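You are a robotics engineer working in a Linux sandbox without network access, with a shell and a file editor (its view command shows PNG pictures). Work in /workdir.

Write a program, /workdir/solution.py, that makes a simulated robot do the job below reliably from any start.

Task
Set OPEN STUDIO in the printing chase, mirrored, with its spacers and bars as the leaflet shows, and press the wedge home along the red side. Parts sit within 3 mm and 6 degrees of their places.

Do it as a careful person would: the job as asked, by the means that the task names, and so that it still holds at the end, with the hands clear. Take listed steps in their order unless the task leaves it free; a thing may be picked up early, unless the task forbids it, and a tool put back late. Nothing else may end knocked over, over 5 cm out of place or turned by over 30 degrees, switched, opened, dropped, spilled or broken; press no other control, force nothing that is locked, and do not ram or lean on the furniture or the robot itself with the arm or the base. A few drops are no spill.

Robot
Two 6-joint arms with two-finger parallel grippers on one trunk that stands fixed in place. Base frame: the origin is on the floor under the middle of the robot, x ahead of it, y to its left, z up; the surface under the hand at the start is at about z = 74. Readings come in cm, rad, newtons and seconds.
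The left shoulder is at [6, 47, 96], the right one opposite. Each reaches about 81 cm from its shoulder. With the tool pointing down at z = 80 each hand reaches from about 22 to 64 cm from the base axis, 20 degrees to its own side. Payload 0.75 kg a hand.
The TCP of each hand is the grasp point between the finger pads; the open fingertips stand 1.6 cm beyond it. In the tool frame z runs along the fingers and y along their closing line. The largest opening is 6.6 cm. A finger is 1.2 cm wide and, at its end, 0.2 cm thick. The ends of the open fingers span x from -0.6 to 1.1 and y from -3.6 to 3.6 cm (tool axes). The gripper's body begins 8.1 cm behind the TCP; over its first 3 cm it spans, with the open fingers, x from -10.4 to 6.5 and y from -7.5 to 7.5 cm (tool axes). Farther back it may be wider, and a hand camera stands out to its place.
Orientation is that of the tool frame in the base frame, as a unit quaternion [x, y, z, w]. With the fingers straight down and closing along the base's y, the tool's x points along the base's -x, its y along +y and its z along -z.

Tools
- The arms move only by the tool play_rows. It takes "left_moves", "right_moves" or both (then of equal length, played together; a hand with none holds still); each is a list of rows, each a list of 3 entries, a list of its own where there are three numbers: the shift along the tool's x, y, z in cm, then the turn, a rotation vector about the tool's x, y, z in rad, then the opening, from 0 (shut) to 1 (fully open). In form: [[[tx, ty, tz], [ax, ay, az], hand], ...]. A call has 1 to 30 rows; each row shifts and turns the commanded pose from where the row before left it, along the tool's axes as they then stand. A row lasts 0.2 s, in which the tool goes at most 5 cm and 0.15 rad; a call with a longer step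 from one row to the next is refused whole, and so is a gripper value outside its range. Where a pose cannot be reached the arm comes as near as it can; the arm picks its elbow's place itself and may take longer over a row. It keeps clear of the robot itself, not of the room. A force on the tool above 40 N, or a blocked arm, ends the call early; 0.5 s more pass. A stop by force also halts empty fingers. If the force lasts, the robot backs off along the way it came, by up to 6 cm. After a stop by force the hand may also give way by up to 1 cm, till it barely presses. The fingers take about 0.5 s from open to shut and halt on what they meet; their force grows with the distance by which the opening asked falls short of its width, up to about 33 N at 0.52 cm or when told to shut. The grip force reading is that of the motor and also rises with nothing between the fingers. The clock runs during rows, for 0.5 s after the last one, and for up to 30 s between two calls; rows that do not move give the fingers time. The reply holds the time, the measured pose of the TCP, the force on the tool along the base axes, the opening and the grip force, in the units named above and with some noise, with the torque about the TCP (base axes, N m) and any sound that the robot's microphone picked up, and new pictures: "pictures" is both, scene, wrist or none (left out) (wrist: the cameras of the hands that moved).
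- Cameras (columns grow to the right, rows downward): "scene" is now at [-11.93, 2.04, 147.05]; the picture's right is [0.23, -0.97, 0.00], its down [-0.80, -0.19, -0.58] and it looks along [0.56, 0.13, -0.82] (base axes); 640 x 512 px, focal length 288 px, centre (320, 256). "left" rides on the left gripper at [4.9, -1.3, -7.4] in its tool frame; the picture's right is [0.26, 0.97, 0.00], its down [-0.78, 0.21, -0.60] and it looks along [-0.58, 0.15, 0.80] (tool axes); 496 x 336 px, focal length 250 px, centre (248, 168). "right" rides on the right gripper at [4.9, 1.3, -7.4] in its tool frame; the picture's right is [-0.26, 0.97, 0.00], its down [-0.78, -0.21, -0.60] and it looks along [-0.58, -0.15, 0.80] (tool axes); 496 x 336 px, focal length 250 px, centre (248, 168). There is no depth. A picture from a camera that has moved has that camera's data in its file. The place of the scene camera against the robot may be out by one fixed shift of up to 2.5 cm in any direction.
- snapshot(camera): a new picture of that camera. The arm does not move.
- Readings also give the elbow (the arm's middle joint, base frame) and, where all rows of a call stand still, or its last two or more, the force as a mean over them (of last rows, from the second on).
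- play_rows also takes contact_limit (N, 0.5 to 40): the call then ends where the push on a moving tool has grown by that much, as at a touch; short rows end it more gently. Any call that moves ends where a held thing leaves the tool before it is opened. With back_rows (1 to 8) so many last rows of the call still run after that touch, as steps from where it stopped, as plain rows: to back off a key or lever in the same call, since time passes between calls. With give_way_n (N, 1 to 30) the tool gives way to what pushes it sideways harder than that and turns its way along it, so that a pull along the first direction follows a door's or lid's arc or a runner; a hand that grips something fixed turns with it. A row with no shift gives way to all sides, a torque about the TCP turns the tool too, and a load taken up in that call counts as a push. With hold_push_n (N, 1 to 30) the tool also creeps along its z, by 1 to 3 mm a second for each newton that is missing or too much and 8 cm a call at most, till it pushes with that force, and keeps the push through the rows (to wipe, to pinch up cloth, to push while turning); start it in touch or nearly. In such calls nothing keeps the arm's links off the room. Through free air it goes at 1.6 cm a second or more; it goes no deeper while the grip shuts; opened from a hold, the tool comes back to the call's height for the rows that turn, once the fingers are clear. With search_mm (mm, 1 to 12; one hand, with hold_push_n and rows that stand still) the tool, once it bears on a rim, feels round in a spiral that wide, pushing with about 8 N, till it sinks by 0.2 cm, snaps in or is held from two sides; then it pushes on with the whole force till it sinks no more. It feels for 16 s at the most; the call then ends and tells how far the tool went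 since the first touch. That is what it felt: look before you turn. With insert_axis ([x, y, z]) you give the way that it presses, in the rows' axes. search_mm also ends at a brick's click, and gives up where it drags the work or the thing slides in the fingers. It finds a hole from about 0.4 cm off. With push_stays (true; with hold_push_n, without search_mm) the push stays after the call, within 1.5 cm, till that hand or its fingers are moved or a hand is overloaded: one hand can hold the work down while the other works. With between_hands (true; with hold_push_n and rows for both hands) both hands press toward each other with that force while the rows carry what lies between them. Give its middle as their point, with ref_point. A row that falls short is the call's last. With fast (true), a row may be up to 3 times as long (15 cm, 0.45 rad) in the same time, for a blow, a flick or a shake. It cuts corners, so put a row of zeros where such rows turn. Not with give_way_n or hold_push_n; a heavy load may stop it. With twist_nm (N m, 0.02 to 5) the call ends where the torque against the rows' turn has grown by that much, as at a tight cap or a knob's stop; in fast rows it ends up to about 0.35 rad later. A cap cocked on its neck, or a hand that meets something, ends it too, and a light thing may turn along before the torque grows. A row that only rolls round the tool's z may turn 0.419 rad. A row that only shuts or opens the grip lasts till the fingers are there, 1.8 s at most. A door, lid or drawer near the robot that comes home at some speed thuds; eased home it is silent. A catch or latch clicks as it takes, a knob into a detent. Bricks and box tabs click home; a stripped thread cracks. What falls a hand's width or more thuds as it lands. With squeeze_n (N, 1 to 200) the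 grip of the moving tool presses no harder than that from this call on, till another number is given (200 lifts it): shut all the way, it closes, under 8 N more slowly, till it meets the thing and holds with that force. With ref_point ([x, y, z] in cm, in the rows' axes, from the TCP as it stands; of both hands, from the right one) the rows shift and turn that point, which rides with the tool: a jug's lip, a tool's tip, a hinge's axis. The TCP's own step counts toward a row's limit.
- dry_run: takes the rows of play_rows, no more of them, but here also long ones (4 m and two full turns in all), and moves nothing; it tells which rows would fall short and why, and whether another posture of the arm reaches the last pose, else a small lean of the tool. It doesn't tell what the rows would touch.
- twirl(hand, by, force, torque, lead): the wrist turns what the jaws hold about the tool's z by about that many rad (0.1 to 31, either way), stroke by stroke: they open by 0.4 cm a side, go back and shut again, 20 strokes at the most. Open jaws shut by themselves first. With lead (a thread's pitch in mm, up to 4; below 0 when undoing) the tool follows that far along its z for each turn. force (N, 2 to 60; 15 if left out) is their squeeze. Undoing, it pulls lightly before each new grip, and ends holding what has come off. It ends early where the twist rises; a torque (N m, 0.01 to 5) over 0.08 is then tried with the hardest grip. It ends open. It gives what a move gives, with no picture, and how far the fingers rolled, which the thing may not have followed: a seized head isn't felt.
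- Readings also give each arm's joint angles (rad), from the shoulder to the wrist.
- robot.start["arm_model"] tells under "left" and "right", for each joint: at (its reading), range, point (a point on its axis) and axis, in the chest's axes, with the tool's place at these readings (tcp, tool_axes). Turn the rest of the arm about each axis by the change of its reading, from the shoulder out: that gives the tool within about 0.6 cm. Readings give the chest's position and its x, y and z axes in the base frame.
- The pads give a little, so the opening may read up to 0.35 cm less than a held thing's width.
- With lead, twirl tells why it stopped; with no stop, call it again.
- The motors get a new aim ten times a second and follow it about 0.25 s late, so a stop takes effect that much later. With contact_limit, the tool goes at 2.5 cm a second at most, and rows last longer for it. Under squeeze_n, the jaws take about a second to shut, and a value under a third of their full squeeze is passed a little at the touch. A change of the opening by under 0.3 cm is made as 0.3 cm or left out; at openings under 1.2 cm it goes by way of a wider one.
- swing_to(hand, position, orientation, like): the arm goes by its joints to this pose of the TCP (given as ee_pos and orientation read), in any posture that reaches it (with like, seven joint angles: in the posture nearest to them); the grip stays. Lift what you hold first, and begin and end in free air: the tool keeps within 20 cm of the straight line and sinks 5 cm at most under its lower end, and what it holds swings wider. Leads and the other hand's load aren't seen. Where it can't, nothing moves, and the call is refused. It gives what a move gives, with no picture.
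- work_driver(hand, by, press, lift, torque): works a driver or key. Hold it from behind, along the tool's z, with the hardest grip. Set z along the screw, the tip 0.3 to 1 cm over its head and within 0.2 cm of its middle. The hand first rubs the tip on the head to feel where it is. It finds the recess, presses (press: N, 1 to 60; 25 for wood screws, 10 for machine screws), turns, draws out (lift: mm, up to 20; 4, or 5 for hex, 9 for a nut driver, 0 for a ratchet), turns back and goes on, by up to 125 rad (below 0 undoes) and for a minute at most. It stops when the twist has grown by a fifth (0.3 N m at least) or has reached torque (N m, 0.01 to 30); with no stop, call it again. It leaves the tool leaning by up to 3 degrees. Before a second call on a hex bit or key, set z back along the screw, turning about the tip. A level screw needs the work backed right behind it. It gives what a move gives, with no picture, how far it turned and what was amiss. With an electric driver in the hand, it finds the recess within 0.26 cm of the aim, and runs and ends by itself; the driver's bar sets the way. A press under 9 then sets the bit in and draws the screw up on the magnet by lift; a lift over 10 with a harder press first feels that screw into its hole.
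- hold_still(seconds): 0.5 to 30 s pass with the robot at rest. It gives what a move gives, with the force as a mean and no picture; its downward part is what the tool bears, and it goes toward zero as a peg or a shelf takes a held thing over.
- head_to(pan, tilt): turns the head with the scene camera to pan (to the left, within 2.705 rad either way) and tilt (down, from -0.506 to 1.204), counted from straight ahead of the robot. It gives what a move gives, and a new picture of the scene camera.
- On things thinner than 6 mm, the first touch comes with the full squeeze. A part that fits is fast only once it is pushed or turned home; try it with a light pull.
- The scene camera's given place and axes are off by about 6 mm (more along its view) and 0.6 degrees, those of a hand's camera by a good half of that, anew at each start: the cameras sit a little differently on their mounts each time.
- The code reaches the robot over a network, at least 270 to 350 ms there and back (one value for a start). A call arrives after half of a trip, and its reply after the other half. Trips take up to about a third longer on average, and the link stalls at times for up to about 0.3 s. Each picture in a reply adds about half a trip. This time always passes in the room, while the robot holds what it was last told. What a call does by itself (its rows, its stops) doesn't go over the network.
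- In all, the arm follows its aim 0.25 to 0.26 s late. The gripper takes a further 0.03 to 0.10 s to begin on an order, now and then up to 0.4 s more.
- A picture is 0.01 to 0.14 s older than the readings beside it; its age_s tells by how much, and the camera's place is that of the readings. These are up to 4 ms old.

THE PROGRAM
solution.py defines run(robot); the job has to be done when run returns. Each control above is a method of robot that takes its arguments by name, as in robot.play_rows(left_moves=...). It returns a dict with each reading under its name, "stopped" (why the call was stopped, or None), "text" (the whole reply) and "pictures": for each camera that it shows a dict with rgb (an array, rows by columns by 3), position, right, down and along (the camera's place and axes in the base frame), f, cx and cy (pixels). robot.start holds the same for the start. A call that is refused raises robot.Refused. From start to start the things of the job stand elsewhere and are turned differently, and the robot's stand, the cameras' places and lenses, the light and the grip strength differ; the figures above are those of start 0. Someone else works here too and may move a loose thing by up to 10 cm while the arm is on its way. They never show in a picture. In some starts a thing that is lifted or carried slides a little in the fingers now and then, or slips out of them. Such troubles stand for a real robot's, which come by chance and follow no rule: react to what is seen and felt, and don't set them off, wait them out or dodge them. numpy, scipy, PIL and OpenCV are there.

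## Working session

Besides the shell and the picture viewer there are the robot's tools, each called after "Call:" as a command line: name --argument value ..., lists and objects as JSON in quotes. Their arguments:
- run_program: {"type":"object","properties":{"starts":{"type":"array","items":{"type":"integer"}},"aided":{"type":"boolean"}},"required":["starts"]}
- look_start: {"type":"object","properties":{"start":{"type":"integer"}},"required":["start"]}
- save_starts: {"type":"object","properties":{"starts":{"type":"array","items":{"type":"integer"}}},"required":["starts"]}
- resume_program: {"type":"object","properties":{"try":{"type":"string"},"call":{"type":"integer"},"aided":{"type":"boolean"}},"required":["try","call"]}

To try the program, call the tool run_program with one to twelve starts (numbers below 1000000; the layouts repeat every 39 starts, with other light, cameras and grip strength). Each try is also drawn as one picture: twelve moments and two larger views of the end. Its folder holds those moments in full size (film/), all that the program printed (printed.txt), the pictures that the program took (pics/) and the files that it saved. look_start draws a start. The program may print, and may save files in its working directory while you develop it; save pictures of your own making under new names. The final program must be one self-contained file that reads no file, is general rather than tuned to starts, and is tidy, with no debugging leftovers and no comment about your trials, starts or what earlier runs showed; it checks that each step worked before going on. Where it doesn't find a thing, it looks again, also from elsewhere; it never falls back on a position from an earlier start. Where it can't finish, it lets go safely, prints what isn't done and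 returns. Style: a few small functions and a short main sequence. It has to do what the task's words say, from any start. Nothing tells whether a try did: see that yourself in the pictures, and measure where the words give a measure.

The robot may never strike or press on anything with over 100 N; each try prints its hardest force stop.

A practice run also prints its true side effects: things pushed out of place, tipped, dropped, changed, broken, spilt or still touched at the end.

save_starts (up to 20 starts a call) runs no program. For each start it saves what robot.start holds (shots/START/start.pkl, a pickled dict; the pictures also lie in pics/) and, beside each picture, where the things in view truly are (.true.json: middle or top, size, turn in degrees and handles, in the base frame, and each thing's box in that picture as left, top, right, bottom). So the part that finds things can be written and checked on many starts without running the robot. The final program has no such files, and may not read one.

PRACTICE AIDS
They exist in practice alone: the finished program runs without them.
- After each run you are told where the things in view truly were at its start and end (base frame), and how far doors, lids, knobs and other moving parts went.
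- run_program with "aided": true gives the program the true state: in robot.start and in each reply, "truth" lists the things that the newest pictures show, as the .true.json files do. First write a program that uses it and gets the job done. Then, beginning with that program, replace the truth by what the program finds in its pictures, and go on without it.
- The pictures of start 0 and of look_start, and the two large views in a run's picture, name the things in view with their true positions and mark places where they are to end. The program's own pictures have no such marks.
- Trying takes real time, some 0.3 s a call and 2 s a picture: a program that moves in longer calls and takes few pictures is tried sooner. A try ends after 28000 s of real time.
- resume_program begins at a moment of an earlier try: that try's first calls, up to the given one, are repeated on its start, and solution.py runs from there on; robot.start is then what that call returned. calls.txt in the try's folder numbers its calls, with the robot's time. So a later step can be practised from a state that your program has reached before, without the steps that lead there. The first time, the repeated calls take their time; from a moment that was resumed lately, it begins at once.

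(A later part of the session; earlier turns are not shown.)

```bash
cd /workdir && cat src/p7_plan.py
```

```text
# ---------------------------------------------------------------- planning grips and moves

GRIP_DEPTH = dict(spacer=0.6, bar=0.6, wedge=0.9, I=0.72)   # of the fingertips under the top; other letters: 0.85
HOVER = 3.5                                                 # height over a grip from which a hand looks at it
NEVER = 1000                                                # the cost of what cannot be done


@dataclass
class Move:
    hand: Hand
    grip: np.ndarray        # pose of the hand in the thing's frame
    width: float
    opening: float
    target: np.ndarray      # where the thing is let go
    cost: float


def upright_frame(pose, closing):
    """Axes of a thing renamed so that z points up and y is its given closing axis."""
    up = np.abs(pose[2, :3]).argmax()
    frame, y, z = np.eye(4), np.eye(3)[closing], np.eye(3)[up] * np.sign(pose[2, up])
    frame[:3, :3] = np.c_[np.cross(y, z), y, z]
    return frame


def grip_choices(kind, pose, square=False, shallow=False):
    """Poses of the hand in the frame of a thing that lies as given, with the width and cost of each.

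    Square grips close exactly along the thing's y and lean little; the others also serve at the edge of reach.
    """
    shape, choices = SHAPES[kind], []
    for closing in (1,) if square else range(3):
        if closing == np.abs(pose[2, :3]).argmax() or shape.half[closing] > 2:
            continue
        frame = upright_frame(pose, closing)
        length, width, top = shape.half @ np.abs(frame[:3, :3])
        offsets = np.linspace(-1, 1, 5) * 4.5 if length > 4 else np.linspace(-1, 1, 3) * max(length - 0.7, 0.2)
        pitches, rolls, skews = range(-8, 9), np.arctan(np.linspace(-0.33, 0.33, 5) / width), (-0.25, 0, 0.25)
        leans = (range(-4, 5), (0,), (0,)) if square else (pitches, rolls, skews)
        offset, pitch, roll, skew, flip, rise = grid(offsets, *leans, (0, np.pi), (0, 0.3, 0.45)[:1 + 2 * shallow]).T
        height = np.minimum(max(top - GRIP_DEPTH.get(kind, 0.85), 0.7 - top) + rise, top - 0.3)
        tips = shift(np.outer(offset, X) + np.outer(height, Z))
        tools = turn(Z, skew) @ turn(Y, pitch * rad(7.5)) @ turn(X, roll) @ turn(Z, flip) @ DOWN
        costs = 0.05 * pitch ** 2 + 12 * np.abs(roll) * width + 10 * np.abs(skew) + 0.6 * np.abs(offset) / offsets[-1]
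        choices.append((frame @ tips @ tools @ FROM_TIPS, np.full(len(costs), 2 * width), costs + 4 * rise))
    return [np.concatenate(column) for column in zip(*choices)]


def reach_cost(hand, poses):
    """Nothing for poses well within an arm's reach, more near its limits, and NEVER beyond them or at the trunk."""
    joints = hand.joints_for(poses)
    slack = np.minimum(joints - JOINT_MIN, JOINT_MAX - joints).min(-1)
    at_trunk = norm(np.maximum(apply(poses, HAND_CORNERS) - ROBOT_BODY.boxes[0, 1], 0), axis=-1).min(-1) < 2.4
    return np.where((slack > 0.02) & ~at_trunk, 1.5 * np.maximum(1 - slack / 0.25, 0), NEVER)


def approach(pose, grip, heights):
    """Poses of the hand at heights over a grip, along the thing's own upward axis."""
    return pose @ shift(np.outer(heights, upright_frame(pose, 0)[:3, 2])) @ grip


def way_in(hand, thing, grip, width):
    """The cost of how tightly the fingers pass to a grip and shut past its neighbours, and the best opening."""
    poses, ways = approach(thing.pose, grip, (0, 1, 2, HOVER)), []
    for spare in (2.6, 1.7, 1.1, 0.7):
        ways.append((hand.clearance(poses, hand_balls(width + spare)).min(), width + spare))
        if not 0.1 - spare / 2 < ways[-1][0] < spare / 3:
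            break
    gap, opening = max(ways)
    if gap <= 0.15:
        return NEVER, opening
    beside = hand.clearance(poses[:1], hand_balls(width - 0.8), [thing])[0]
    return 8 * max(0.6 - gap, 0) + 8 * max(0.3 - beside, 0), opening


def lift_needed(hand, thing, pose, width, gap=0.1):
    """How far over its seat a thing must be let go for the fingers to clear the chase and what is in it."""
    lifts = np.arange(0.1, 1.5 if thing.kind == "bar" else 1, 0.05)
    poses = shift(np.outer(lifts, Z)) @ pose
    clear = np.all([hand.clearance(poses, hand_balls(width + more), [thing]) > least
                    for more, least in ((0.3, gap), (0.7, gap + 0.05))], 0)
    return lifts[clear.argmax()] if clear.any() else NEVER


def cheapest(world, thing, choices, ending, least=0):
    """The cheapest move by one of the grips; ending(hand, grip, width) gives the cost and place of its release."""
    grips, widths, costs = choices
    for failure in thing.failures:
        costs = costs + 3 * np.exp(-3 * ((thing.pose @ grips - failure)[:, :3, :3] ** 2).sum((1, 2)))
    options = [(cost, hand, grip, width) for hand in world.hands if not hand.held
               for cost, grip, width in zip(costs + reach_cost(hand, thing.pose @ grips), grips, widths)]
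    best = Move(None, None, 0, 0, None, NEVER)
    for cost, hand, grip, width in sorted(options, key=FIRST)[:1500]:
        if cost + least >= best.cost:
            break
        tightness, opening = way_in(hand, thing, grip, width)
        if cost + tightness + least < best.cost:
            release, target = ending(hand, grip, width)
            best = min(best, Move(hand, grip, width, opening, target, cost + tightness + release), key=BY_COST)
    return best


def seats_for(kind, seat):
    return [target for target in seat @ SHAPES[kind].alike if target[2, 2] > 0.5]


def plan_seating(world, thing, seat):
    """The best single move that takes a thing to its seat in the chase."""
    def ending(hand, grip, width):
        cost, target = min(((2 * reach_cost(hand, target @ grip), target) for target in seats_for(thing.kind, seat)),
                           key=FIRST)
        return cost + (3 * lift_needed(hand, thing, target @ grip, width) if cost < NEVER else 0), target
    if not thing.upright:
        return Move(None, None, 0, 0, None, NEVER)
    return cheapest(world, thing, grip_choices(thing.kind, thing.pose, True, world.in_chase(thing)), ending)


def free_spots(world, thing, orientation):
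    """Poses in which a thing can be put down on the bare table, well clear of the others and of the chase's way."""
    shape, home = thing.shape, world.home[:3, 3]
    places = grid(np.arange(max(home[0] - 22, 25), home[0] + 4, 3.5), home[1] + np.arange(-42, 43, 3.5), (TABLE,))
    poses = (shift(places + Z * shape.height(orientation))[:, None] @ turn(Z, rad(np.arange(0, 360, 45)))
             @ orientation).reshape(-1, 4, 4)
    points = apply(poses, grid(np.linspace(-1, 1, 2 + int(shape.half[0])), (-1, 1), (-1, 1)) * shape.half)
    solids = Solids(world.placed(thing) + [(SHAPES["chase"], work_place(world)), (ROBOT_BODY, UPRIGHT)])
    gaps = np.array([solids.distance(outline * (1, 1, 0) + (TABLE + 0.4) * Z).min() for outline in points])
    return poses[(gaps > 2.8) & (points[..., 0].min(1) > home[0] - 24.5)]


def work_place(world):
    """Where the chase is filled: drawn toward the robot, so that the hands reach it upright."""
    return shift(-np.clip(world.home[0, 3] - 37, 0, 17) * X) @ world.home


def seating_costs(world, thing, poses, seat):
    """Cost of the move to its seat for a thing in each of these poses, going by reach alone."""
    kind, alike = thing.kind, thing.shape.alike
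    poses = poses @ alike[(poses[0] @ alike)[:, 2, 2].argmax()]
    best = 40 - 15 * poses[:, 2, 2] + 0.2 * norm(poses[:, :2, 3] - seat[:2, 3], axis=1)
    for hand, target in itertools.product(world.hands, seats_for(kind, seat) * int(poses[0, 2, 2] > 0.9)):
        grips, _, costs = grip_choices(kind, poses[0], square=True)
        costs = costs + 2 * reach_cost(hand, target @ grips)
        for k in np.argsort(costs)[:6]:
            best = np.minimum(best, costs[k] + reach_cost(hand, poses @ grips[k]))
    return best


def staging_targets(world, thing, seat):
    """Poses in which a thing may be put down, and what each leaves to be done.

    A small thing on its side is rolled nearly a quarter turn between a grip and a release that lean opposite ways;
    a wedge on its head is tipped till it lies down.
    """
    level = shift(-thing.position) @ levelled(thing.pose)
    wedge = thing.kind == "wedge"
    rolled = level[2, 2] < -0.7 if wedge else thing.shape.radius < 4 and not thing.upright
    spins = [0 * Z] + [axis for axis in np.r_[np.eye(3), -np.eye(3)] if rolled and abs(level[2, :3] @ axis) < 0.5]
    targets, later = [], []
    for spin in spins:
        spots = free_spots(world, thing, level @ turn(spin, np.pi / 2))
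        if len(spots):
            costs = handover_costs if wedge and abs(spots[0, 2, 1]) > 0.7 else seating_costs
            targets += list(spots @ turn(spin, -0.7 if wedge else -0.2))
            later += list(costs(world, thing, spots, seat))
    if not targets:
        raise Trouble("no free place on the table")
    targets = np.array(targets)
    targets[:, 2, 3] = TABLE + thing.shape.height(targets) + 0.1
    distances = norm(targets[:, :3, 3] - thing.position, axis=1)
    return targets, later + 0.03 * distances + 3 * thing.staged * (distances < 5)


def plan_staging(world, thing, seat):
    """The best move that puts a thing down where, and turned as, it is easier to take to its seat."""
    targets, later = staging_targets(world, thing, seat)

    def ending(hand, grip, width):
        costs = np.where((targets @ grip)[:, 2, 2] < -0.62, later, NEVER)
        near = np.argsort(costs)[:300]
        costs = costs[near] + reach_cost(hand, targets[near] @ grip)
        for k in np.argsort(costs)[:5]:
            poses = shift(np.outer((0, HOVER), Z)) @ targets[near[k]] @ grip
            if hand.clearance(poses, hand_balls(width + 1), [thing]).min() > 0.15:
                return costs[k], targets[near[k]]
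        return NEVER, None
    choices = grip_choices(thing.kind, thing.pose, shallow=world.in_chase(thing))
    return cheapest(world, thing, choices, ending, later.min() + 0.5)


def handover_ending(world, wedge, pose, seat):
    """Cost and place, by the grip, of holding a lying wedge out half raised for the other hand to take by its top."""
    level = shift(-pose[:3, 3]) @ levelled(pose)
    raised = max(level @ turn(X, rad([-55, 55])), key=lambda pose: pose[2, 2])
    places = grid((28, 33, 38, 43), world.chase.position[1] + np.array([-26, -21, -16, 16, 21]), (TABLE + 4.5,))
    targets = (shift(places)[:, None] @ turn(Z, rad(np.arange(0, 360, 15))) @ raised).reshape(-1, 4, 4)
    takes, _, leans = grip_choices("wedge", UPRIGHT, square=True)
    later = {}
    for hand in world.hands:
        seating = np.min([reach_cost(hand, target @ takes) for target in seats_for("wedge", seat)], 0)
        later[hand.other] = (leans + 2 * seating + reach_cost(hand, targets[:, None] @ takes)
                             + NEVER * (targets[:, 1, 2:3] * hand.side > -0.35))

    def ending(hand, grip, _):
        apart = (takes[:, 0, 3] - grip[0, 3]) * np.sign(grip[0, 3]) < -5.5
        apart &= (takes[:, 0, 2] - grip[0, 2]) * np.sign(grip[0, 3]) > -0.15
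        costs = (later[hand][:, apart].min(1, initial=NEVER) + reach_cost(hand, targets @ grip)
                 + 0.03 * norm(targets[:, :3, 3] - wedge.position, axis=1))
        for k in np.argsort(costs)[:min(16, (costs < NEVER).sum())]:
            take = takes[apart][later[hand][k, apart].argmin()]
            ways = (approach(targets[k], grip, [0]), grip), (approach(targets[k], take, (0, HOVER)), take)
            if all(hand.clearance(poses, hand.balls(OPENING, (wedge.shape, inv(tool))), [wedge]).min() > 1.4
                   for poses, tool in ways):
                return costs[k], targets[k]
        return NEVER, None
    return ending


def end_grips(pose):
    """The grips by which a lying wedge leaves room for a second hand."""
    grips, widths, costs = grip_choices("wedge", pose)
    return grips, widths, costs + NEVER * (np.abs(grips[:, 0, 3]) < 3)


def plan_handover(world, wedge, seat):
    """The best move that holds a wedge out for the other hand, if it lies on its side."""
    if abs(wedge.pose[2, 1]) < 0.7:
        return Move(None, None, 0, 0, None, NEVER)
    return cheapest(world, wedge, end_grips(wedge.pose), handover_ending(world, wedge, wedge.pose, seat), 1.5)


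def handover_costs(world, wedge, poses, seat):
    """Cost of the handover for a wedge that lies in each of these poses, going by reach with some to spare."""
    ending, (grips, _, costs) = handover_ending(world, wedge, poses[0], seat), end_grips(poses[0])
    around = shift([(-2, 0, 0), (1, 0, 0)])[:, None] @ poses
    return np.min([costs[k] + min(ending(hand, grips[k], 0)[0], 30) + reach_cost(hand, around @ grips[k]).max(0)
                   for hand in world.hands for k in np.argsort(costs)[:12]], 0)


def plan_push(world, path, opening, facing=UPRIGHT, steady=False, touched=None, lean_cost=0.05):
    """Cost, hand and its poses in the chase's frame, for the best way to take the fingertips along a path.

    A steady hand keeps one lean all along.
    """
    inside, ways = [touched] if touched else [thing for thing in world.things if thing.placed] + [world.chase], []
    pitches = np.arange(-4, 5)
    for hand, flip in itertools.product(world.hands, (UPRIGHT, HALF_TURN)):
        choices = path[:, None] @ facing @ turn(Y, pitches * rad(7.5)) @ flip @ DOWN @ FROM_TIPS
        costs = reach_cost(hand, world.chase.pose @ choices) + lean_cost * pitches ** 2
        costs = np.maximum(costs, costs.max(0) * steady)
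        poses = choices[np.arange(len(path)), costs.argmin(1)]
        blocked = hand.clearance(world.chase.pose @ poses, hand_balls(opening), inside).min() < 0.1
        ways.append((costs.min(1).max() - 0.5 * hand.out + NEVER * blocked, hand, poses))
    return min(ways, key=FIRST)


def roomier_place(world, thing):
    """The short shift that slides a thing most freely away from what is round it."""
    ways = [length * np.array([np.cos(angle), np.sin(angle), 0])
            for length in (1, 1.7, 2.5) for angle in heading(world.chase.pose) + rad(np.arange(0, 360, 22.5))]
    outline = apply(thing.pose, grid(*[np.linspace(-0.97, 0.97, 5)] * 3) * thing.shape.half)
    outline[:, 2], solids = outline[:, 2].min() + 1, Solids(world.placed(thing))

    def room(way):
        gaps = [solids.distance(outline + share * way) for share in (0.3, 0.6, 1)]
        return np.minimum(gaps[-1], 1).mean() + 10 * np.minimum(gaps, 0).mean()
    return max(ways, key=room)


def layout():
    """Kind and pose in the chase of each part, in the order of setting: each row from the right."""
    parts, far = [], INNER[1]
    for row in (("spacer", *"OPEN", "spacer"), ("bar",), tuple("STUDIO"), ("bar",), ("wedge",)):
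        right = INNER[0] - 0.15 * (len(row) == 1)
        for kind in row:
            half = SHAPES[kind].half
            parts.append((kind, shift(right - half[0], far - half[1], FLOOR + half[2])))
            right -= 2 * half[0]
        far -= 2 * half[1]
    return parts
```

```bash
cd /workdir && cat src/p4_world.py
```

```text
# ---------------------------------------------------------------- the world: arm errors and things in one filter

STOCK = dict.fromkeys(SHAPES, 1) | {"O": 2, "spacer": 2, "bar": 2}
SURE = 0.88                                                 # belief that leaves no doubt of what a thing is
SLOTS = 32                                                  # things that the filter has room for
LETTERS = tuple("OPENSTUDI")
PARTS = ("spacer", "bar", "wedge")
BOARDS = ("letter board", "bar board")
SCENERY = ("leaflet", *BOARDS)
FLAT_KINDS = ("chase", *SCENERY)
ARM_ERRORS = np.repeat([0.045, 0.01, 0.6, 0.01, 0.3, 0.012, 0.12, 0.005], [6, 4, 3, 3, 3, 3, 3, 3])
SLID = np.array([0.3, 0.3, 0.002, 0.0002, 0.0002, 0.05])    # deviations of a thing that was pushed on its base
TUMBLED = np.array([0.4, 0.4, 0.3, 0.15, 0.15, 0.15])       # and of one that may have tipped as well


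class Thing:
    def __init__(self, kind, pose, slot):
        self.kind, self.pose, self.slot = kind, pose, slot
        self.cells = slice(56 + 6 * slot, 62 + 6 * slot)
        self.flat = kind in FLAT_KINDS      # known to lie flat on what is under it
        self.seen = -1                      # number of the last picture that showed it
        self.misses = 0                     # pictures since then that should have shown it
        self.sightings = self.setbacks = 0
        self.rating = 0                     # the best belief that a picture gave it
        self.detail = 0                     # pixels a cm in the best picture that told what it is
        self.failures = []                  # poses of a hand that could not take it
        self.held = self.placed = self.inspected = self.gauged = self.staged = self.cramped = self.pressed = False

    @property
    def shape(self):
        return SHAPES[self.kind]

    @property
    def sure(self):
        confirmed = self.rating > SURE and not self.misses and (self.inspected or not self.fallen)
        return self.held or self.kind == "leaflet" or confirmed

    @property
    def fallen(self):
        return self.shape.colour_at(self.pose) == "brown"

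    @property
    def upright(self):
        return self.pose[2, 2] > 0.75

    @property
    def position(self):
        return self.pose[:3, 3]


class World:
    """A Kalman filter over the errors of both arms (28 numbers each) and the poses of all things."""

    def __init__(self, robot):
        self.robot, self.errors, self.things, self.count = robot, np.zeros(56), [], 0
        self.covariance = np.diag(np.r_[ARM_ERRORS, ARM_ERRORS, np.zeros(6 * SLOTS)] ** 2)
        self.home = None                    # where the chase stood
        self.forme = []                     # the parts in the chase, in the order of setting
        self.snapped = False                # whether the wedge was heard to go home
        self.focus = None                   # the thing that was last to be moved
        self.hands = [Hand(self, name) for name in SIDES]

    @property
    def chase(self):
        return self.all("chase")[0]

    def lacks(self, kind):
        return len([thing for thing in self.all(kind) if thing.sure]) < STOCK[kind]

    def shown(self, kind):
        """Whether the last picture showed a thing of this kind."""
        return any(thing.seen == self.count for thing in self.all(kind))

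    def all(self, kind):
        """The things of a kind, the surest first."""
        things = [thing for thing in self.things if thing.kind == kind]
        return sorted(things, key=lambda thing: (thing.misses, not thing.sure, -thing.rating))

    def loose(self):
        """The parts that are still to be set."""
        return [thing for thing in self.things if thing.kind in LETTERS + PARTS and not thing.placed]

    def in_chase(self, thing):
        return (np.abs(apply(inv(self.chase.pose), thing.position)[:2]) < INNER + 1.5).all()

    def placed(self, *without):
        return [(thing.shape, thing.pose) for thing in self.things if thing not in without]

    def add(self, kind, pose, deviations):
        slot = min(set(range(len(self.things) + 1)) - {thing.slot for thing in self.things})
        self.things.append(Thing(kind, pose, slot))
        self.reset(self.things[-1], pose, deviations)
        return self.things[-1]

    def reset(self, thing, pose, deviations):
        """Start a thing afresh at a pose, with nothing that ties it to the rest of the state."""
        thing.pose = max(pose @ thing.shape.alike, key=lambda pose: round(pose[2, 2], 3))
        thing.flat, thing.gauged, thing.misses, thing.sightings = thing.kind in FLAT_KINDS, False, 0, 0
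        self.covariance[thing.cells] = self.covariance[:, thing.cells] = 0
        self.loosen(thing, deviations)

    def lodge(self, thing, seat):
        """A part has been put at about this pose in the chase, and shares the chase's uncertainty from now on."""
        chase, tie = self.chase, np.eye(len(self.covariance))
        poses = chase.pose @ seat @ thing.shape.alike
        thing.pose = min(poses, key=lambda pose: norm(twist_between(thing.pose, pose)[3:]))
        thing.flat, thing.placed, thing.misses = True, True, 0
        tie[thing.cells] = lever(thing.position - chase.position) @ tie[chase.cells]
        self.covariance = tie @ self.covariance @ tie.T
        self.loosen(thing, (0.2, 0.2, 0.04, 0.004, 0.004, 0.1 / thing.shape.radius))

    def loosen(self, thing, deviations):
        self.covariance[thing.cells, thing.cells] += np.diag(np.square(deviations))

    def slide_chase(self, pose, deviation):
        """The chase has been pushed to about this pose, with all that is in it."""
        chase, slopes = self.chase, np.zeros((len(self.covariance), 6))
        motion, deviations = pose @ inv(chase.pose), SLID * (1, 1, 0, 0, 0, 0.5) * deviation / 0.3
        for thing in self.things:
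            if thing is chase or thing.placed:
                thing.pose = motion @ thing.pose
                slopes[thing.cells] = lever(thing.position - pose[:3, 3]) * deviations
                self.loosen(thing, SLID * 0.3 * thing.placed)
        self.covariance += slopes @ slopes.T

    def correct(self, slopes, residual, noise):
        """One Kalman update."""
        gain = self.covariance @ slopes.T @ inv(slopes @ self.covariance @ slopes.T + noise)
        keep, step = np.eye(len(gain)) - gain @ slopes, gain @ residual
        self.covariance = keep @ self.covariance @ keep.T + gain @ noise @ gain.T
        self.errors += step[:56]
        for thing in self.things:
            thing.pose = nudged(thing.pose, step[thing.cells])

    def drift(self, hand, travel):
        """Let the part of an arm's error that no model explains change with the joints' travel."""
        cells, kept = slice(hand.cells.stop - 6, hand.cells.stop), np.exp(-travel - 0.01)
        self.errors[cells] *= kept
        self.covariance[cells] *= kept
        self.covariance[:, cells] *= kept
        self.covariance[cells, cells] += np.diag(ARM_ERRORS[-6:] ** 2) * (1 - kept ** 2)

    def view_slopes(self, hand, thing):
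        """How a thing's pose, as the hand's camera sees it, depends on the state; and its covariance."""
        slopes = np.zeros((6, len(self.covariance)))
        slopes[:, thing.cells] = np.eye(6)
        slopes[:, hand.cells] = -lever(thing.position - hand.pose[:3, 3]) @ hand.error_slopes()
        return slopes, slopes @ self.covariance @ slopes.T + 1e-9 * np.eye(6)

    def absorb(self, hand, picture, thing, match, rating):
        """Take a match into the filter.  A thing that is not where it was has been moved."""
        slopes, spread = self.view_slopes(hand, thing)
        noise = inv(match.weight + np.diag([0.1, 0.1, 0.1, 1, 1, 1]))
        pose = min(match.pose @ thing.shape.alike, key=lambda pose: norm(twist_between(thing.pose, pose)[3:]))
        residual = twist_between(thing.pose, pose) + noise @ match.pull
        noise = noise * np.interp(match.score, (0.5, 0.8), (9, 1)) + np.diag(np.repeat([0.02, 0.003], 3) ** 2)
        if thing.kind in SCENERY:       # their outlines are too often hidden to be trusted far
            noise = noise + np.diag([0.4, 0.4, 3, 0.3, 0.3, 0.03]) ** 2
        surprise = residual @ inv(spread + noise) @ residual
        if surprise > 25:
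            slide = np.abs(residual) * (SLID > 0.01)
            only_slid = residual @ inv(spread + noise + np.diag(slide ** 2)) @ residual < 25
            thing.flat &= thing.kind in FLAT_KINDS or only_slid
            self.loosen(thing, slide if thing.flat else np.abs(residual) + TUMBLED)
        note("absorb", thing, match, rating, surprise)
        self.correct(slopes, residual, noise)
        thing.seen, thing.misses, thing.sightings = self.count, 0, thing.sightings + 1
        thing.rating = max(thing.rating, rating)
        self.flatten(thing)
        picture.pose = hand.pose @ hand.mount

    def ground(self, position):
        """Height of what a part at this position would lie on."""
        for thing in self.things:
            inside = np.abs(apply(inv(thing.pose), position)[:2])
            if thing.kind == "chase" and (inside < INNER).all():
                return thing.position[2] + FLOOR
            if thing.kind in BOARDS and (inside < thing.shape.half[:2]).all():
                return TABLE + MAT_HEIGHT
        return TABLE

    def flatten(self, thing):
        """Once a thing is clearly lying flat, hold its height and tilt to that."""
        level = levelled(thing.pose)
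        level[2, 3] = self.ground(thing.position) + thing.shape.height(level)
        residual, slopes = twist_between(thing.pose, level)[2:5], np.eye(len(self.covariance))[thing.cells][2:5]
        spread = slopes @ self.covariance @ slopes.T + np.diag([0.06, 0.006, 0.006]) ** 2
        sure = thing.sightings > 1 and (spread.diagonal() < (0.04, 0.002, 0.002)).all()
        if sure and not thing.flat and residual @ inv(spread) @ residual < 9:
            self.correct(slopes, residual, np.diag([0.03, 0.002, 0.002]) ** 2)
            thing.flat = True

    def expected(self, hand, picture, thing):
        """Match of a known thing where it should be, with its belief and the share of it in view."""
        others, distance = self.placed(thing), norm(thing.position - picture.eye)
        in_view = picture.sees(apply(thing.pose, thing.shape.corners * 0.9), Solids(others)).mean()
        spread = self.view_slopes(hand, thing)[1]
        blur = np.sqrt(spread.diagonal() @ np.repeat([1, thing.shape.radius ** 2], 3)) * picture.focal / distance
        if blur > 30 + thing.shape.radius or (thing.shape.radius < 4 and (in_view < 0.3 or distance > 40)):
            return None, 0, 0
        match = fit(picture, thing.shape, thing.pose, spread, others, search=blur > 3)
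        if match.count < (45 if thing.kind == "chase" else 25 if thing.kind in BOARDS else 14):
            return None, 0, 0
        return match, belief(picture, thing.shape, match, others), in_view

    def track(self, hand, picture, thing):
        """Look for a known thing where it should be, then a little farther round."""
        (match, rating, in_view), others = self.expected(hand, picture, thing), self.placed(thing)
        if match is None:
            return
        if rating < 0.75 and in_view > 0.45 and thing.kind not in SCENERY:
            spread = self.view_slopes(hand, thing)[1] + np.diag((SLID * 1.5 if thing.flat else TUMBLED) ** 2)
            second = fit(picture, thing.shape, thing.pose, spread, others)
            better = belief(picture, thing.shape, second, others)
            if better > max(rating + 0.12, 0.7) and not (thing.placed and sticks_in(thing.shape, second.pose, others)):
                match, rating = second, better
        if thing.kind not in FLAT_KINDS and not thing.placed and rating > 0.3:
            match, rating = self.reread(picture, thing, match, rating)
        known = thing.rating > SURE and match.count > 30 and match.score > (0.62 if thing.kind == "chase" else 0.7)
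        if known or (rating > 0.62 and match.score > 0.5):
            self.absorb(hand, picture, thing, match, rating)
        elif norm(thing.position - picture.eye) < 32 and thing.kind not in SCENERY:
            thing.misses += bool(in_view > 0.8 or (thing.placed and rating < 0))    # below 0: not its face
        note("track", thing, match, rating, in_view)

    def reread(self, picture, thing, match, rating):
        """Let the most detailed picture so far decide what a thing is and which way round it lies."""
        others = self.placed(thing)
        detail = detail_of(picture, thing.shape, match.pose, others)
        if detail > thing.detail:
            better, kind, other = recognise(picture, thing.kind, match.pose, others, search=False)
            if better > 0.74:
                thing.detail = detail
                turned = min(norm(twist_between(match.pose, pose)[3:]) for pose in other.pose @ thing.shape.alike) > 1
                if kind != thing.kind or turned:
                    note("reread", thing, kind, other, rating, better, detail)
                    thing.kind = kind
                    self.reset(thing, other.pose, TUMBLED * 3)
                    return other, better
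        return match, rating

    def examine(self, thing, first, second):
        """Tell from pictures from two sides whether a part in the chase lies flat or is perched on an edge."""
        shape, level, others = thing.shape, levelled(thing.pose), self.placed(thing)
        level[2, 3] = self.chase.position[2] + FLOOR + shape.height(level)

        def weigh(pose, lift, tilt):
            spread, matches = np.diag([0.25, 0.25, lift, tilt, tilt, 0.1 / shape.radius]) ** 2, []
            for picture in (first, second, first):
                matches.append(fit(picture, shape, pose, spread, others, search=len(matches) < 2))
                pose = matches[-1].pose
                spread = inv(inv(spread) + matches[-1].weight) + np.diag(np.repeat([0.05, 0.005], 3)) ** 2
            scores, counts = np.array([(match.score, match.count) for match in matches[1:]]).T
            return np.average(scores, weights=np.clip(counts - 7, 0.01, 25)), pose
        sides = [(level[:3, axis] * sign, 2 * shape.half[axis]) for axis in (0, 1) for sign in (1, -1)]
        perches = [nudged(level, np.r_[rise / 2 * Z, np.cross(way, Z) * min(rise / length, 0.6)])
                   for way, length in sides for rise in (0.7, 1.3)]
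        flat, _ = weigh(level, 0.06, 0.01)
        perched, pose = max((weigh(pose, 0.1, 0.1 / shape.radius) for pose in perches), key=FIRST)
        note("!examine", thing, flat, perched, twist_between(level, pose))
        if perched > flat + 0.1:
            self.reset(thing, pose, TUMBLED * 0.5)
        thing.misses = 2 * (max(flat, perched) < 0.62)

    def observe(self, hand, picture):
        """Track all known things in a picture, the best landmarks first."""
        def worth(thing):
            match, rating, _ = self.expected(hand, picture, thing)
            return min(rating, match.score) * match.count ** 0.15 if match and thing.kind not in SCENERY else 0
        due = [thing for thing in (self.things if hand.oriented else self.all("chase"))
               if not thing.held and thing.seen < self.count]
        for thing in sorted(due, key=worth, reverse=True):
            self.track(hand, picture, thing)
        if sum(thing.placed and thing.seen == self.count for thing in self.things) > 1:
            self.chase.seen = self.count        # it also shows by the parts in it
        self.forget()

    def forget(self):
        """Drop the things that no longer show, and the doubtful finds of which enough are known."""
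        surplus = [thing for kind in PARTS if not self.lacks(kind) for thing in self.all(kind)[STOCK[kind]:]]
        if not any(self.lacks(kind) for kind in LETTERS):
            surplus += [thing for thing in self.things if thing.fallen and not thing.sure]
        self.things = [thing for thing in self.things if thing.placed or thing.held or thing.kind == "chase"
                       or (thing.misses < 1 + 2 * (thing.rating > SURE) and thing not in surplus)]

    def doubt(self):
        """Count a setback against the part being worked on; after several it is forgotten, to be sought anew."""
        if self.focus in self.loose() and not any(hand.held for hand in self.hands):
            self.focus.setbacks += 1
            if self.focus.setbacks > 2:
                self.things.remove(self.focus)

    def discover(self, hand, picture, spots):
        """Check spots against the picture, and take in the things that they turn out to be."""
        camera = picture.pose
        found = [recognise(picture, kind, pose, self.trusted(kind)) for _, kind, pose in spots
                 if not self.taken(picture, kind, pose)]
        for rating, kind, match in sorted(found, key=lambda result: -result[0]):
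            match.pose = picture.pose @ inv(camera) @ match.pose
            plain = in_plain_view(picture, SHAPES[kind], match) and not self.taken(picture, kind, match.pose)
            note("found" if plain else "unfit", kind, match, rating)
            if plain and rating > (0.62 if kind in BOARDS else SURE if kind == "chase" else 0.74):
                self.adopt(hand, picture, kind, match, rating)
        self.forget()

    def trusted(self, kind):
        """Shapes and poses of the things that a new find of this kind must not clash with."""
        return [(thing.shape, thing.pose) for thing in self.things
                if thing.sure and not kind == thing.kind in FLAT_KINDS]

    def taken(self, picture, kind, pose):
        """Whether a thing of this kind at this pose would stick in others, or is explained by them."""
        core, eye = apply(pose, grid(*[(-0.6, 0, 0.6)] * 3) * SHAPES[kind].half), picture.eye
        if kind in FLAT_KINDS:
            flat = [(thing.shape, thing.pose) for thing in self.things if kind != thing.kind in FLAT_KINDS]
            return (Solids(flat).distance(core) < 0.9).mean() > 0.1
        behind, others = eye + (core - eye) * (TABLE + 0.9 - eye[2]) / (core[:, 2:] - eye[2]), self.trusted(kind)
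        return Solids(others).hide(eye, behind).mean() > 0.65 or sticks_in(SHAPES[kind], pose, others)

    def adopt(self, hand, picture, kind, match, rating):
        """A find takes the place of a doubtful thing there, or of a lost one of its kind, or is a new one."""
        pose, deviations, shape = match.pose, TUMBLED * 3, SHAPES[kind]
        if kind in FLAT_KINDS:
            pose, deviations = shift(*pose[:2, 3], TABLE + shape.half[2]) @ turn(Z, heading(pose)), SLID * 15
        if kind == "chase" and self.shown(kind):
            return
        rivals = [thing for thing in self.things if kind == thing.kind in BOARDS
                  or not (thing.sure or thing.kind in FLAT_KINDS or kind in FLAT_KINDS)
                  and Solids([(shape, pose)]).distance(apply(thing.pose, thing.shape.corners * 0.4)).min() < 0.3]
        if any(thing.rating > rating and not thing.misses for thing in rivals):
            return
        self.things = [thing for thing in self.things if thing not in rivals]
        lost = [thing for thing in self.all(kind) if thing.misses or kind in FLAT_KINDS]
        if not lost and len(self.things) == SLOTS:
            return
        thing = lost[-1] if lost else self.add(kind, pose, deviations)
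        if kind == "chase" and self.forme:
            self.slide_chase(pose, 1.5)
        elif kind not in FLAT_KINDS or norm(twist_between(thing.pose, pose) * (1, 1, 1, 9, 9, 9)) > 6:
            thing.placed = thing.inspected = thing.staged = False
            thing.detail = detail_of(picture, shape, match.pose, self.placed(thing))
            self.reset(thing, pose, deviations)
        self.absorb(hand, picture, thing, match, rating)


def detail_of(picture, shape, pose, others):
    """Pixels a cm on a thing's top, or on a letter's face or foot; less if that is seen aslant or in part."""
    sight, up = picture.eye - pose[:3, 3], Z if shape.glyph is None else pose[:3, 2]
    top = apply(pose, grid(*[(-0.9, 0, 0.9)] * 3) * shape.half)
    shown = picture.sees(top[np.argsort(-top[:, 2])[:9]], Solids(others)).mean()
    return picture.focal * abs(sight @ up) / (sight @ sight) * shown ** 2


def sticks_in(shape, pose, others):
    core = apply(pose, grid(*[(-0.6, 0, 0.6)] * 3) * shape.half)
    return (Solids(others).distance(core + 0.3 * Z) < 0).mean() > 0.15


def levelled(pose):
    """The pose turned by the least angle that stands one of its axes upright."""
    axis = pose[:3, np.abs(pose[2, :3]).argmax()]
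    spin = np.cross(axis * np.sign(axis[2]), Z)
    return nudged(pose, np.r_[0, 0, 0, spin * np.arcsin(min(norm(spin), 1)) / (norm(spin) + 1e-12)])


def in_plain_view(picture, shape, match):
    """Whether a find lies on the table and enough of it shows to tell what it is."""
    foot = match.pose[2, 3] - shape.height(match.pose) - TABLE
    level = np.abs(match.pose[2, :3]).max() > (0.93 if shape.colour_at(match.pose) == "brown" else 0.75)
    shown = picture.sees(apply(match.pose, grid(*[(-0.9, 0, 0.9)] * 3) * shape.half), Solids([])).mean()
    return shown > (0.5 if shape.colour == "grey" else 0.7) and (shape.radius > 8 or (-1 < foot < 1.9 and level))
```

```bash
cd /workdir && cat show.py off.py; grep -n '' runs/052_start212/log.txt | sed -n '/!inject/,+45p' | cut -c1-200
```

```text
"""show.py run calls [scale] [cols] [raw]"""
from off import *
r=Run(sys.argv[1]);c=eval(sys.argv[2]);c=[min(r.snaps,key=lambda k:abs(k-x)) for x in c]
tile([r.overlay(k,float(sys.argv[3]) if len(sys.argv)>3 else 1,len(sys.argv)>5) for k in c],int(sys.argv[4]) if len(sys.argv)>4 else 3,'v/a.png')
"""offline helpers: exec the source parts, load recorded runs"""
import sys,glob,pickle,json,time,cv2,numpy as np
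sys.path.insert(0,'/workdir');import build
exec(compile(build.source()+open('/workdir/src/dev.py').read(),'sol','exec'))
def load(run):
    run=run if run.startswith('/') else '/workdir/runs/'+run
    calls=pickle.load(open(run+'/rec.pkl','rb'));files={n:sorted(glob.glob(f'{run}/pics/*_{n}.png'),key=lambda f:int(f.split('/')[-1].split('_')[0])) for n in ('left','right','scene')}
    for name,kw,r in calls:
        for n,p in r['pictures'].items():
            p['file']=files[n].pop(0)
    return calls
class Lazy(dict):
    def __missing__(s,k):
        if k=='rgb': return cv2.imread(s['file'])[...,::-1].copy()
        raise KeyError(k)
def reply(c):
    r=dict(c[2]);r['pictures']={n:Lazy(p) for n,p in r['pictures'].items()};return r
class Fake:
    def __init__(s,calls): s.start=reply(calls[0])
def draw(picture,placed,scale=2,colour=(0,255,0),base=None):
    im=base if base is not None else cv2.resize(np.uint8(np.clip(picture.image,0,255))[...,::-1],None,fx=scale,fy=scale,interpolation=cv2.INTER_CUBIC).copy()
    for k,(sh,pose) in enumerate(placed):
        pts,_,_=edge_points(picture,sh,pose,placed[:k]+placed[k+1:],3)
        for p in picture.project(apply(pose,pts)): cv2.circle(im,tuple(int(v) for v in (p+.5)*scale),1,colour,-1)
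    return im
def tile(ims,cols,path):
    ims=list(ims)+[ims[0]*0]*(-len(ims)%cols);cv2.imwrite(path,np.vstack([np.hstack(ims[i:i+cols]) for i in range(0,len(ims),cols)]))
def pictures(run):
    calls=load(run);robot=Fake(calls);world=World(robot);hands={h.name:h for h in world.hands};out=[]
    for n,h in hands.items(): h.study(robot.start['pictures'][n])
    for k,c in enumerate(calls):
        if not c[2]['pictures'] or k==0: continue
        r=reply(c);n=list(r['pictures'])[0];h=hands[n];h.read(r);p=h.study(r['pictures'][n])
        ray=p.pose[:3,:3]@(0,-.22,.975);p.aimed=p.eye+ray*(75-p.eye[2])/ray[2];out.append(p)
    return out
def zoom(p,shape,pose,others=(),size=380,raw=False):
    pts,sp,to=edge_points(p,shape,pose,list(others));px,nm=edge_pixels(p,pose,pts,sp);off,st=edge_offsets(p,px,nm,to,2)
    c=p.project(apply(pose,shape.corners));lo,hi=c.min(0),c.max(0);mid=(lo+hi)/2;s=size/((hi-lo).max()+14)
    A=np.array([[s,0,size/2-s*mid[0]],[0,s,size/2-s*mid[1]]]);im=cv2.warpAffine(np.uint8(np.clip(p.image,0,255))[...,::-1].copy(),A,(size,size),flags=cv2.INTER_CUBIC)
    if not raw:
        for q,o,t in zip(px,off,st): cv2.circle(im,tuple(int(round(v)) for v in A@np.r_[q,1]),1,(255,0,255) if t<.25 else (0,255,0) if abs(o)<.9 else (255,255,0),-1)
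    return im
class Run:
    def __init__(s,run):
        s.name=run;s.calls=load(run);s.snaps={n['call']:n for n in pickle.load(open(f'/workdir/runs/{run}/snaps.pkl','rb'))}
    def picture(s,call,before=False):
        n=s.snaps[call];hp=n['hand_before' if before else 'hand_pose'];p=Picture(reply(s.calls[call])['pictures'][n['hand']],hp@n['mount']);p.mask_fingers(hp,n['width']);p.sort_colours(n['wood']);return p
    def things(s,call,before=False):
        n=s.snaps[call];g=n['grasp_before' if before else 'grasp']
        return [(k,sl,(n['hand_before' if before else 'hand_pose']@g if h and g is not None else P),h,pl) for k,sl,P,h,pl in n['before' if before else 'things']]
    def overlay(s,call,scale=1,raw=False):
        p=s.picture(call);im=draw(p,[] if raw else [(SHAPES[k],P) for k,_,P,_,_ in s.things(call)],scale);cv2.putText(im,str(call),(4,14),0,.5,(0,255,255),1);return im
def world_at(run,call):
    C=pickle.load(open(f'/workdir/runs/{run}/rec.pkl','rb'));K=pickle.load(open(f'/workdir/runs/{run}/checks.pkl','rb'))
    class R: start=C[call][2]
    return restore(R,K[call])
666: 186 !inject O#6 (-0.36,5.11,4.61 y-32.5 t8.8)
667: 186 !trouble injected 
668: 186 !dropped O#6 (42.27,4.71,79.40 y-122.3 t8.7)
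669: 189 absorb N#10 [s1.00 n59 (48.51,42.66,75.06 y173.5 t0.1)] 1.03 0.82
670: 189 track N#10 [s1.00 n59 (48.51,42.66,75.06 y173.5 t0.1)] 1.03 1.00
671: 189 absorb O#8 [s0.83 n121 (55.97,27.43,75.92 y90.4 t0.2)] 0.98 7.03
672: 189 track O#8 [s0.83 n121 (55.97,27.43,75.92 y90.4 t0.2)] 0.98 1.00
673: 189 absorb A#7 [s0.91 n96 (55.95,31.56,76.01 y-90.0 t2.5)] 1.06 4.06
674: 189 track A#7 [s0.91 n96 (55.95,31.56,76.01 y-90.0 t2.5)] 1.06 1.00
675: 189 absorb U#9 [s0.79 n120 (48.53,24.50,76.01 y-89.7 t2.8)] 0.94 3.35
676: 189 track U#9 [s0.79 n120 (48.53,24.50,76.01 y-89.7 t2.8)] 0.94 1.00
677: 189 absorb I#13 [s0.89 n38 (67.09,30.23,75.19 y-1.1 t0.2)] 0.94 2.68
678: 189 track I#13 [s0.89 n38 (67.09,30.23,75.19 y-1.1 t0.2)] 0.94 0.50
679: 189 absorb R#5 [s0.92 n32 (48.52,28.48,75.99 y-89.9 t4.6)] 0.88 1.98
680: 189 track R#5 [s0.92 n32 (48.52,28.48,75.99 y-89.9 t4.6)] 0.88 0.50
681: 189 absorb D#11 [s1.00 n17 (42.77,44.82,75.13 y-48.0 t0.0)] 0.81 0.83
682: 189 track D#11 [s1.00 n17 (42.77,44.82,75.13 y-48.0 t0.0)] 0.81 0.38
683: 189 absorb letter board#2 [s0.98 n47 (52.27,26.47,74.38 y90.2 t0.1)] 0.99 0.01
684: 189 track letter board#2 [s0.98 n47 (52.27,26.47,74.38 y90.2 t0.1)] 0.99 0.25
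685: 195 settled 0.06
686: 198 settled 0.09
687: 199 take O#8 3.40 3.27 (0.14,0.18,2.06 y179.8 t165.0)
688: 202 load O#8 [s0.77 n116 (40.87,1.59,77.98 y90.0 t0.7)] [-0.02  0.02  0.01  0.   -0.02  0.  ]
689: 202 absorb spacer#16 [s0.96 n53 (40.98,-1.40,75.08 y90.4 t0.2)] 0.98 9.10
690: 202 track spacer#16 [s0.96 n53 (40.98,-1.40,75.08 y90.4 t0.2)] 0.98 1.00
691: 202 absorb chase#0 [s0.80 n174 (37.18,4.38,74.90 y-89.8 t0.1)] 0.76 3.44
692: 202 track chase#0 [s0.80 n174 (37.18,4.38,74.90 y-89.8 t0.1)] 0.76 0.38
693: 202 absorb S#12 [s1.00 n17 (39.31,19.44,75.15 y99.5 t0.0)] 0.69 2.49
694: 202 track S#12 [s1.00 n17 (39.31,19.44,75.15 y99.5 t0.0)] 0.69 0.38
695: 202 track O#6 [s0.20 n50 (42.55,4.81,75.50 y-120.8 t2.7)] 0.15 0.50
696: 203 settled 0.06
697: 205 settled 0.08
698: 206 pushed (3.70,4.23,0.88 y-179.8 t1.0) [-12.7, 16.9, 8.4]
699: 207 eased (3.53,4.19,0.80 y-179.7 t1.1) [7.5, -7.9, -3.5]
700: 211 absorb chase#0 [s0.87 n234 (37.19,4.24,74.87 y-89.6 t0.4)] 0.80 3.79
701: 211 track chase#0 [s0.87 n234 (37.19,4.24,74.87 y-89.6 t0.4)] 0.80 1.00
702: 211 absorb S#12 [s1.00 n47 (39.17,19.37,75.14 y99.7 t0.1)] 1.06 2.56
703: 211 track S#12 [s1.00 n47 (39.17,19.37,75.14 y99.7 t0.1)] 1.06 1.00
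704: 211 absorb spacer#16 [s0.85 n34 (41.00,-1.54,75.19 y90.4 t0.2)] 0.84 6.17
705: 211 track spacer#16 [s0.85 n34 (41.00,-1.54,75.19 y90.4 t0.2)] 0.84 0.62
706: 211 absorb O#8 [s0.78 n86 (41.35,0.73,75.60 y90.4 t0.2)] 0.93 2.20
707: 211 track O#8 [s0.78 n86 (41.35,0.73,75.60 y90.4 t0.2)] 0.93 1.00
708: 211 absorb P#14 [s0.92 n43 (30.37,18.39,75.09 y-167.6 t0.1)] 0.98 75.45
709: 211 track P#14 [s0.92 n43 (30.37,18.39,75.09 y-167.6 t0.1)] 0.98 1.00
710: 211 absorb letter board#2 [s0.98 n38 (52.19,26.53,74.39 y90.3 t0.0)] 0.99 1.49
711: 211 track letter board#2 [s0.98 n38 (52.19,26.53,74.39 y90.3 t0.0)] 0.99 0.25
```

```bash
cd /workdir && export OMP_NUM_THREADS=1 && python3 show.py 052_start212 "[202,211,213,224,240,252]" 1 3 && cat src/p6_survey.py
```

```text
# ---------------------------------------------------------------- finding the things

TOPPLED = [turn(axis, angle) for axis in (Y, X) for angle in (np.pi / 2, -np.pi / 2)] + [turn(Y, np.pi)]


def look(world, point, distance, bearing=(-0.3, 0, 1), hands=None):
    """Have the nearest hand that can do so take a picture of a point; gives the hand and the picture."""
    point = np.array(point, float)
    for hand in hands or sorted(world.hands, key=lambda hand: norm(point - shoulder(hand.side)) - 12 * hand.out):
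        pose = hand.aim(point, distance, np.array(bearing, float))
        if pose is not None:
            hand.make_way()
            hand.opening = 0 if hand.held else OPENING
            try:
                hand.travel(pose)
            except NoWay:
                continue
            return hand, hand.see()
    return None, None


def scan(hand, picture, centre, kinds, toppled=False):
    """Take in all things of the given kinds that show round a point of a picture."""
    world = hand.world
    if any(kind in LETTER_WIDTH for kind in kinds):
        world.discover(hand, picture, spot_letters(picture, centre, 16))
    for kind in kinds:
        rests = TOPPLED * toppled if kind in LETTER_WIDTH else [UPRIGHT]
        rests = rests + {"wedge": TOPPLED[2:3], "spacer": TOPPLED[2:3] * toppled}.get(kind, [])
        for rest in rests * (world.lacks(kind) or kind in FLAT_KINDS):
            world.discover(hand, picture, spot_boxes(picture, kind, rest, centre, 26 if kind in FLAT_KINDS else 18))


def follow_forme(world, picture, around):
    """Find a chase that is too full to show its outline by the letters that are set in it."""
    spots, letters = spot_letters(picture, around, 16), [thing for thing in world.forme if thing.kind in LETTERS]

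    def on_table(pose):
        return shift(*pose[:2, 3], 0) @ turn(Z, heading(pose))

    def support(motion):
        return sum(kind == thing.kind and norm(apply(motion, thing.position)[:2] - pose[:2, 3]) < 1.2
                   for _, kind, pose in spots for thing in letters)
    motions = [on_table(pose @ flip) @ inv(on_table(thing.pose))
               for _, kind, pose in spots for thing in letters if kind == thing.kind for flip in thing.shape.alike]
    motion = max(motions, key=support, default=None)
    if motions and support(motion) >= max(3, len(letters) / 2):
        world.slide_chase(motion @ world.chase.pose, 1)


def find_chase(world, hand, around):
    """Find the chase from high up, so that this hand learns where it is in relation to it."""
    for offset in sorted(grid((0, -9, 7), (0, -12, 12), (0,)), key=norm):
        _, picture = look(world, around + offset, 36, (-0.45, -0.1 * hand.side, 1), [hand])
        if picture and not world.shown("chase"):
            follow_forme(world, picture, around + offset)
            scan(hand, picture, around + offset, ["chase"])
            world.observe(hand, picture)
        if picture and world.shown("chase"):
            hand.oriented = True
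            return world.chase
    raise Trouble(f"the {hand.name} hand does not find the chase")


def inspect(world, thing, bearing):
    """Look closely at a doubtful find; at a fallen letter from the side that shows its face or its foot."""
    thing.inspected, side = True, thing.pose[:3, 2] * (1, 1, 0)
    look(world, thing.position, 12 + 1.5 * thing.shape.radius, Z - side * np.sign(side[0]) if thing.fallen else bearing)


def search(world, kinds, around):
    """Look over the table, from a place outward and from several sides, till none of the kinds is lacking."""
    for thing in world.things:      # what is lacking may have been taken for another letter
        if thing.kind in LETTER_WIDTH:
            thing.detail = min(thing.detail, 8)
    sweeps = (((0, 0), (-0.3, 0, 1)), ((6, 6), (-0.1, 0.5, 1)), ((0, 6), (-0.1, -0.5, 1)), ((6, 0), (0.2, 0, 1)))
    stations = [(norm(point - around) + 14 * k, point, bearing, k > 0) for k, (offset, bearing) in enumerate(sweeps)
                for point in world.home[:3, 3] + grid(range(-17, 15, 10), range(-36, 48, 12), (0,)) + (*offset, 0)]
    stations = [(0, around, (-0.3, 0, 1), False)] + sorted(stations, key=lambda station: station[0])
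    for _, point, bearing, toppled in stations[:60]:
        hand, picture = look(world, point, 24, bearing)
        if picture:
            scan(hand, picture, point, kinds, toppled or sum(world.lacks(kind) for kind in kinds) == 1)
        for thing in world.things[:]:
            if thing.kind in kinds and world.lacks(thing.kind) and not (thing.sure or thing.misses or thing.inspected):
                inspect(world, thing, bearing)
        if not any(world.lacks(kind) for kind in kinds):
            return
    raise Trouble("not found: " + ", ".join(kind for kind in kinds if world.lacks(kind)))


def survey(world):
    """Find the chase with both hands, then the boards beside it and everything that goes into it."""
    for hand in world.hands:
        if not hand.mounts:
            hand.see()
    for hand, board, kinds in zip(world.hands, BOARDS, (LETTERS, PARTS)):
        known = world.all("chase")
        chase = find_chase(world, hand, known[0].position if known else np.array([49, 8, TABLE]))
        if not world.all("leaflet"):
            behind = shift(chase.position + (15, 0, 14)) @ turn(Z, -np.pi / 2)
            world.add("leaflet", behind, [2.5, 2.5, 0.01, 0.001, 0.001, 0.04])
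        middle = chase.position - 21 * hand.side * Y
        for point, distance in ((middle - 2 * X, 34), (chase.position, 24), (middle - 2 * X, 27)):
            _, picture = look(world, point, distance, (-0.45, -0.2 * hand.side, 1), [hand])
            if picture and not any(thing.sure for thing in world.all(board)):
                scan(hand, picture, middle, [board])
        world.home = chase.pose
        search(world, kinds, middle)
    world.home = world.chase.pose
    return True
```

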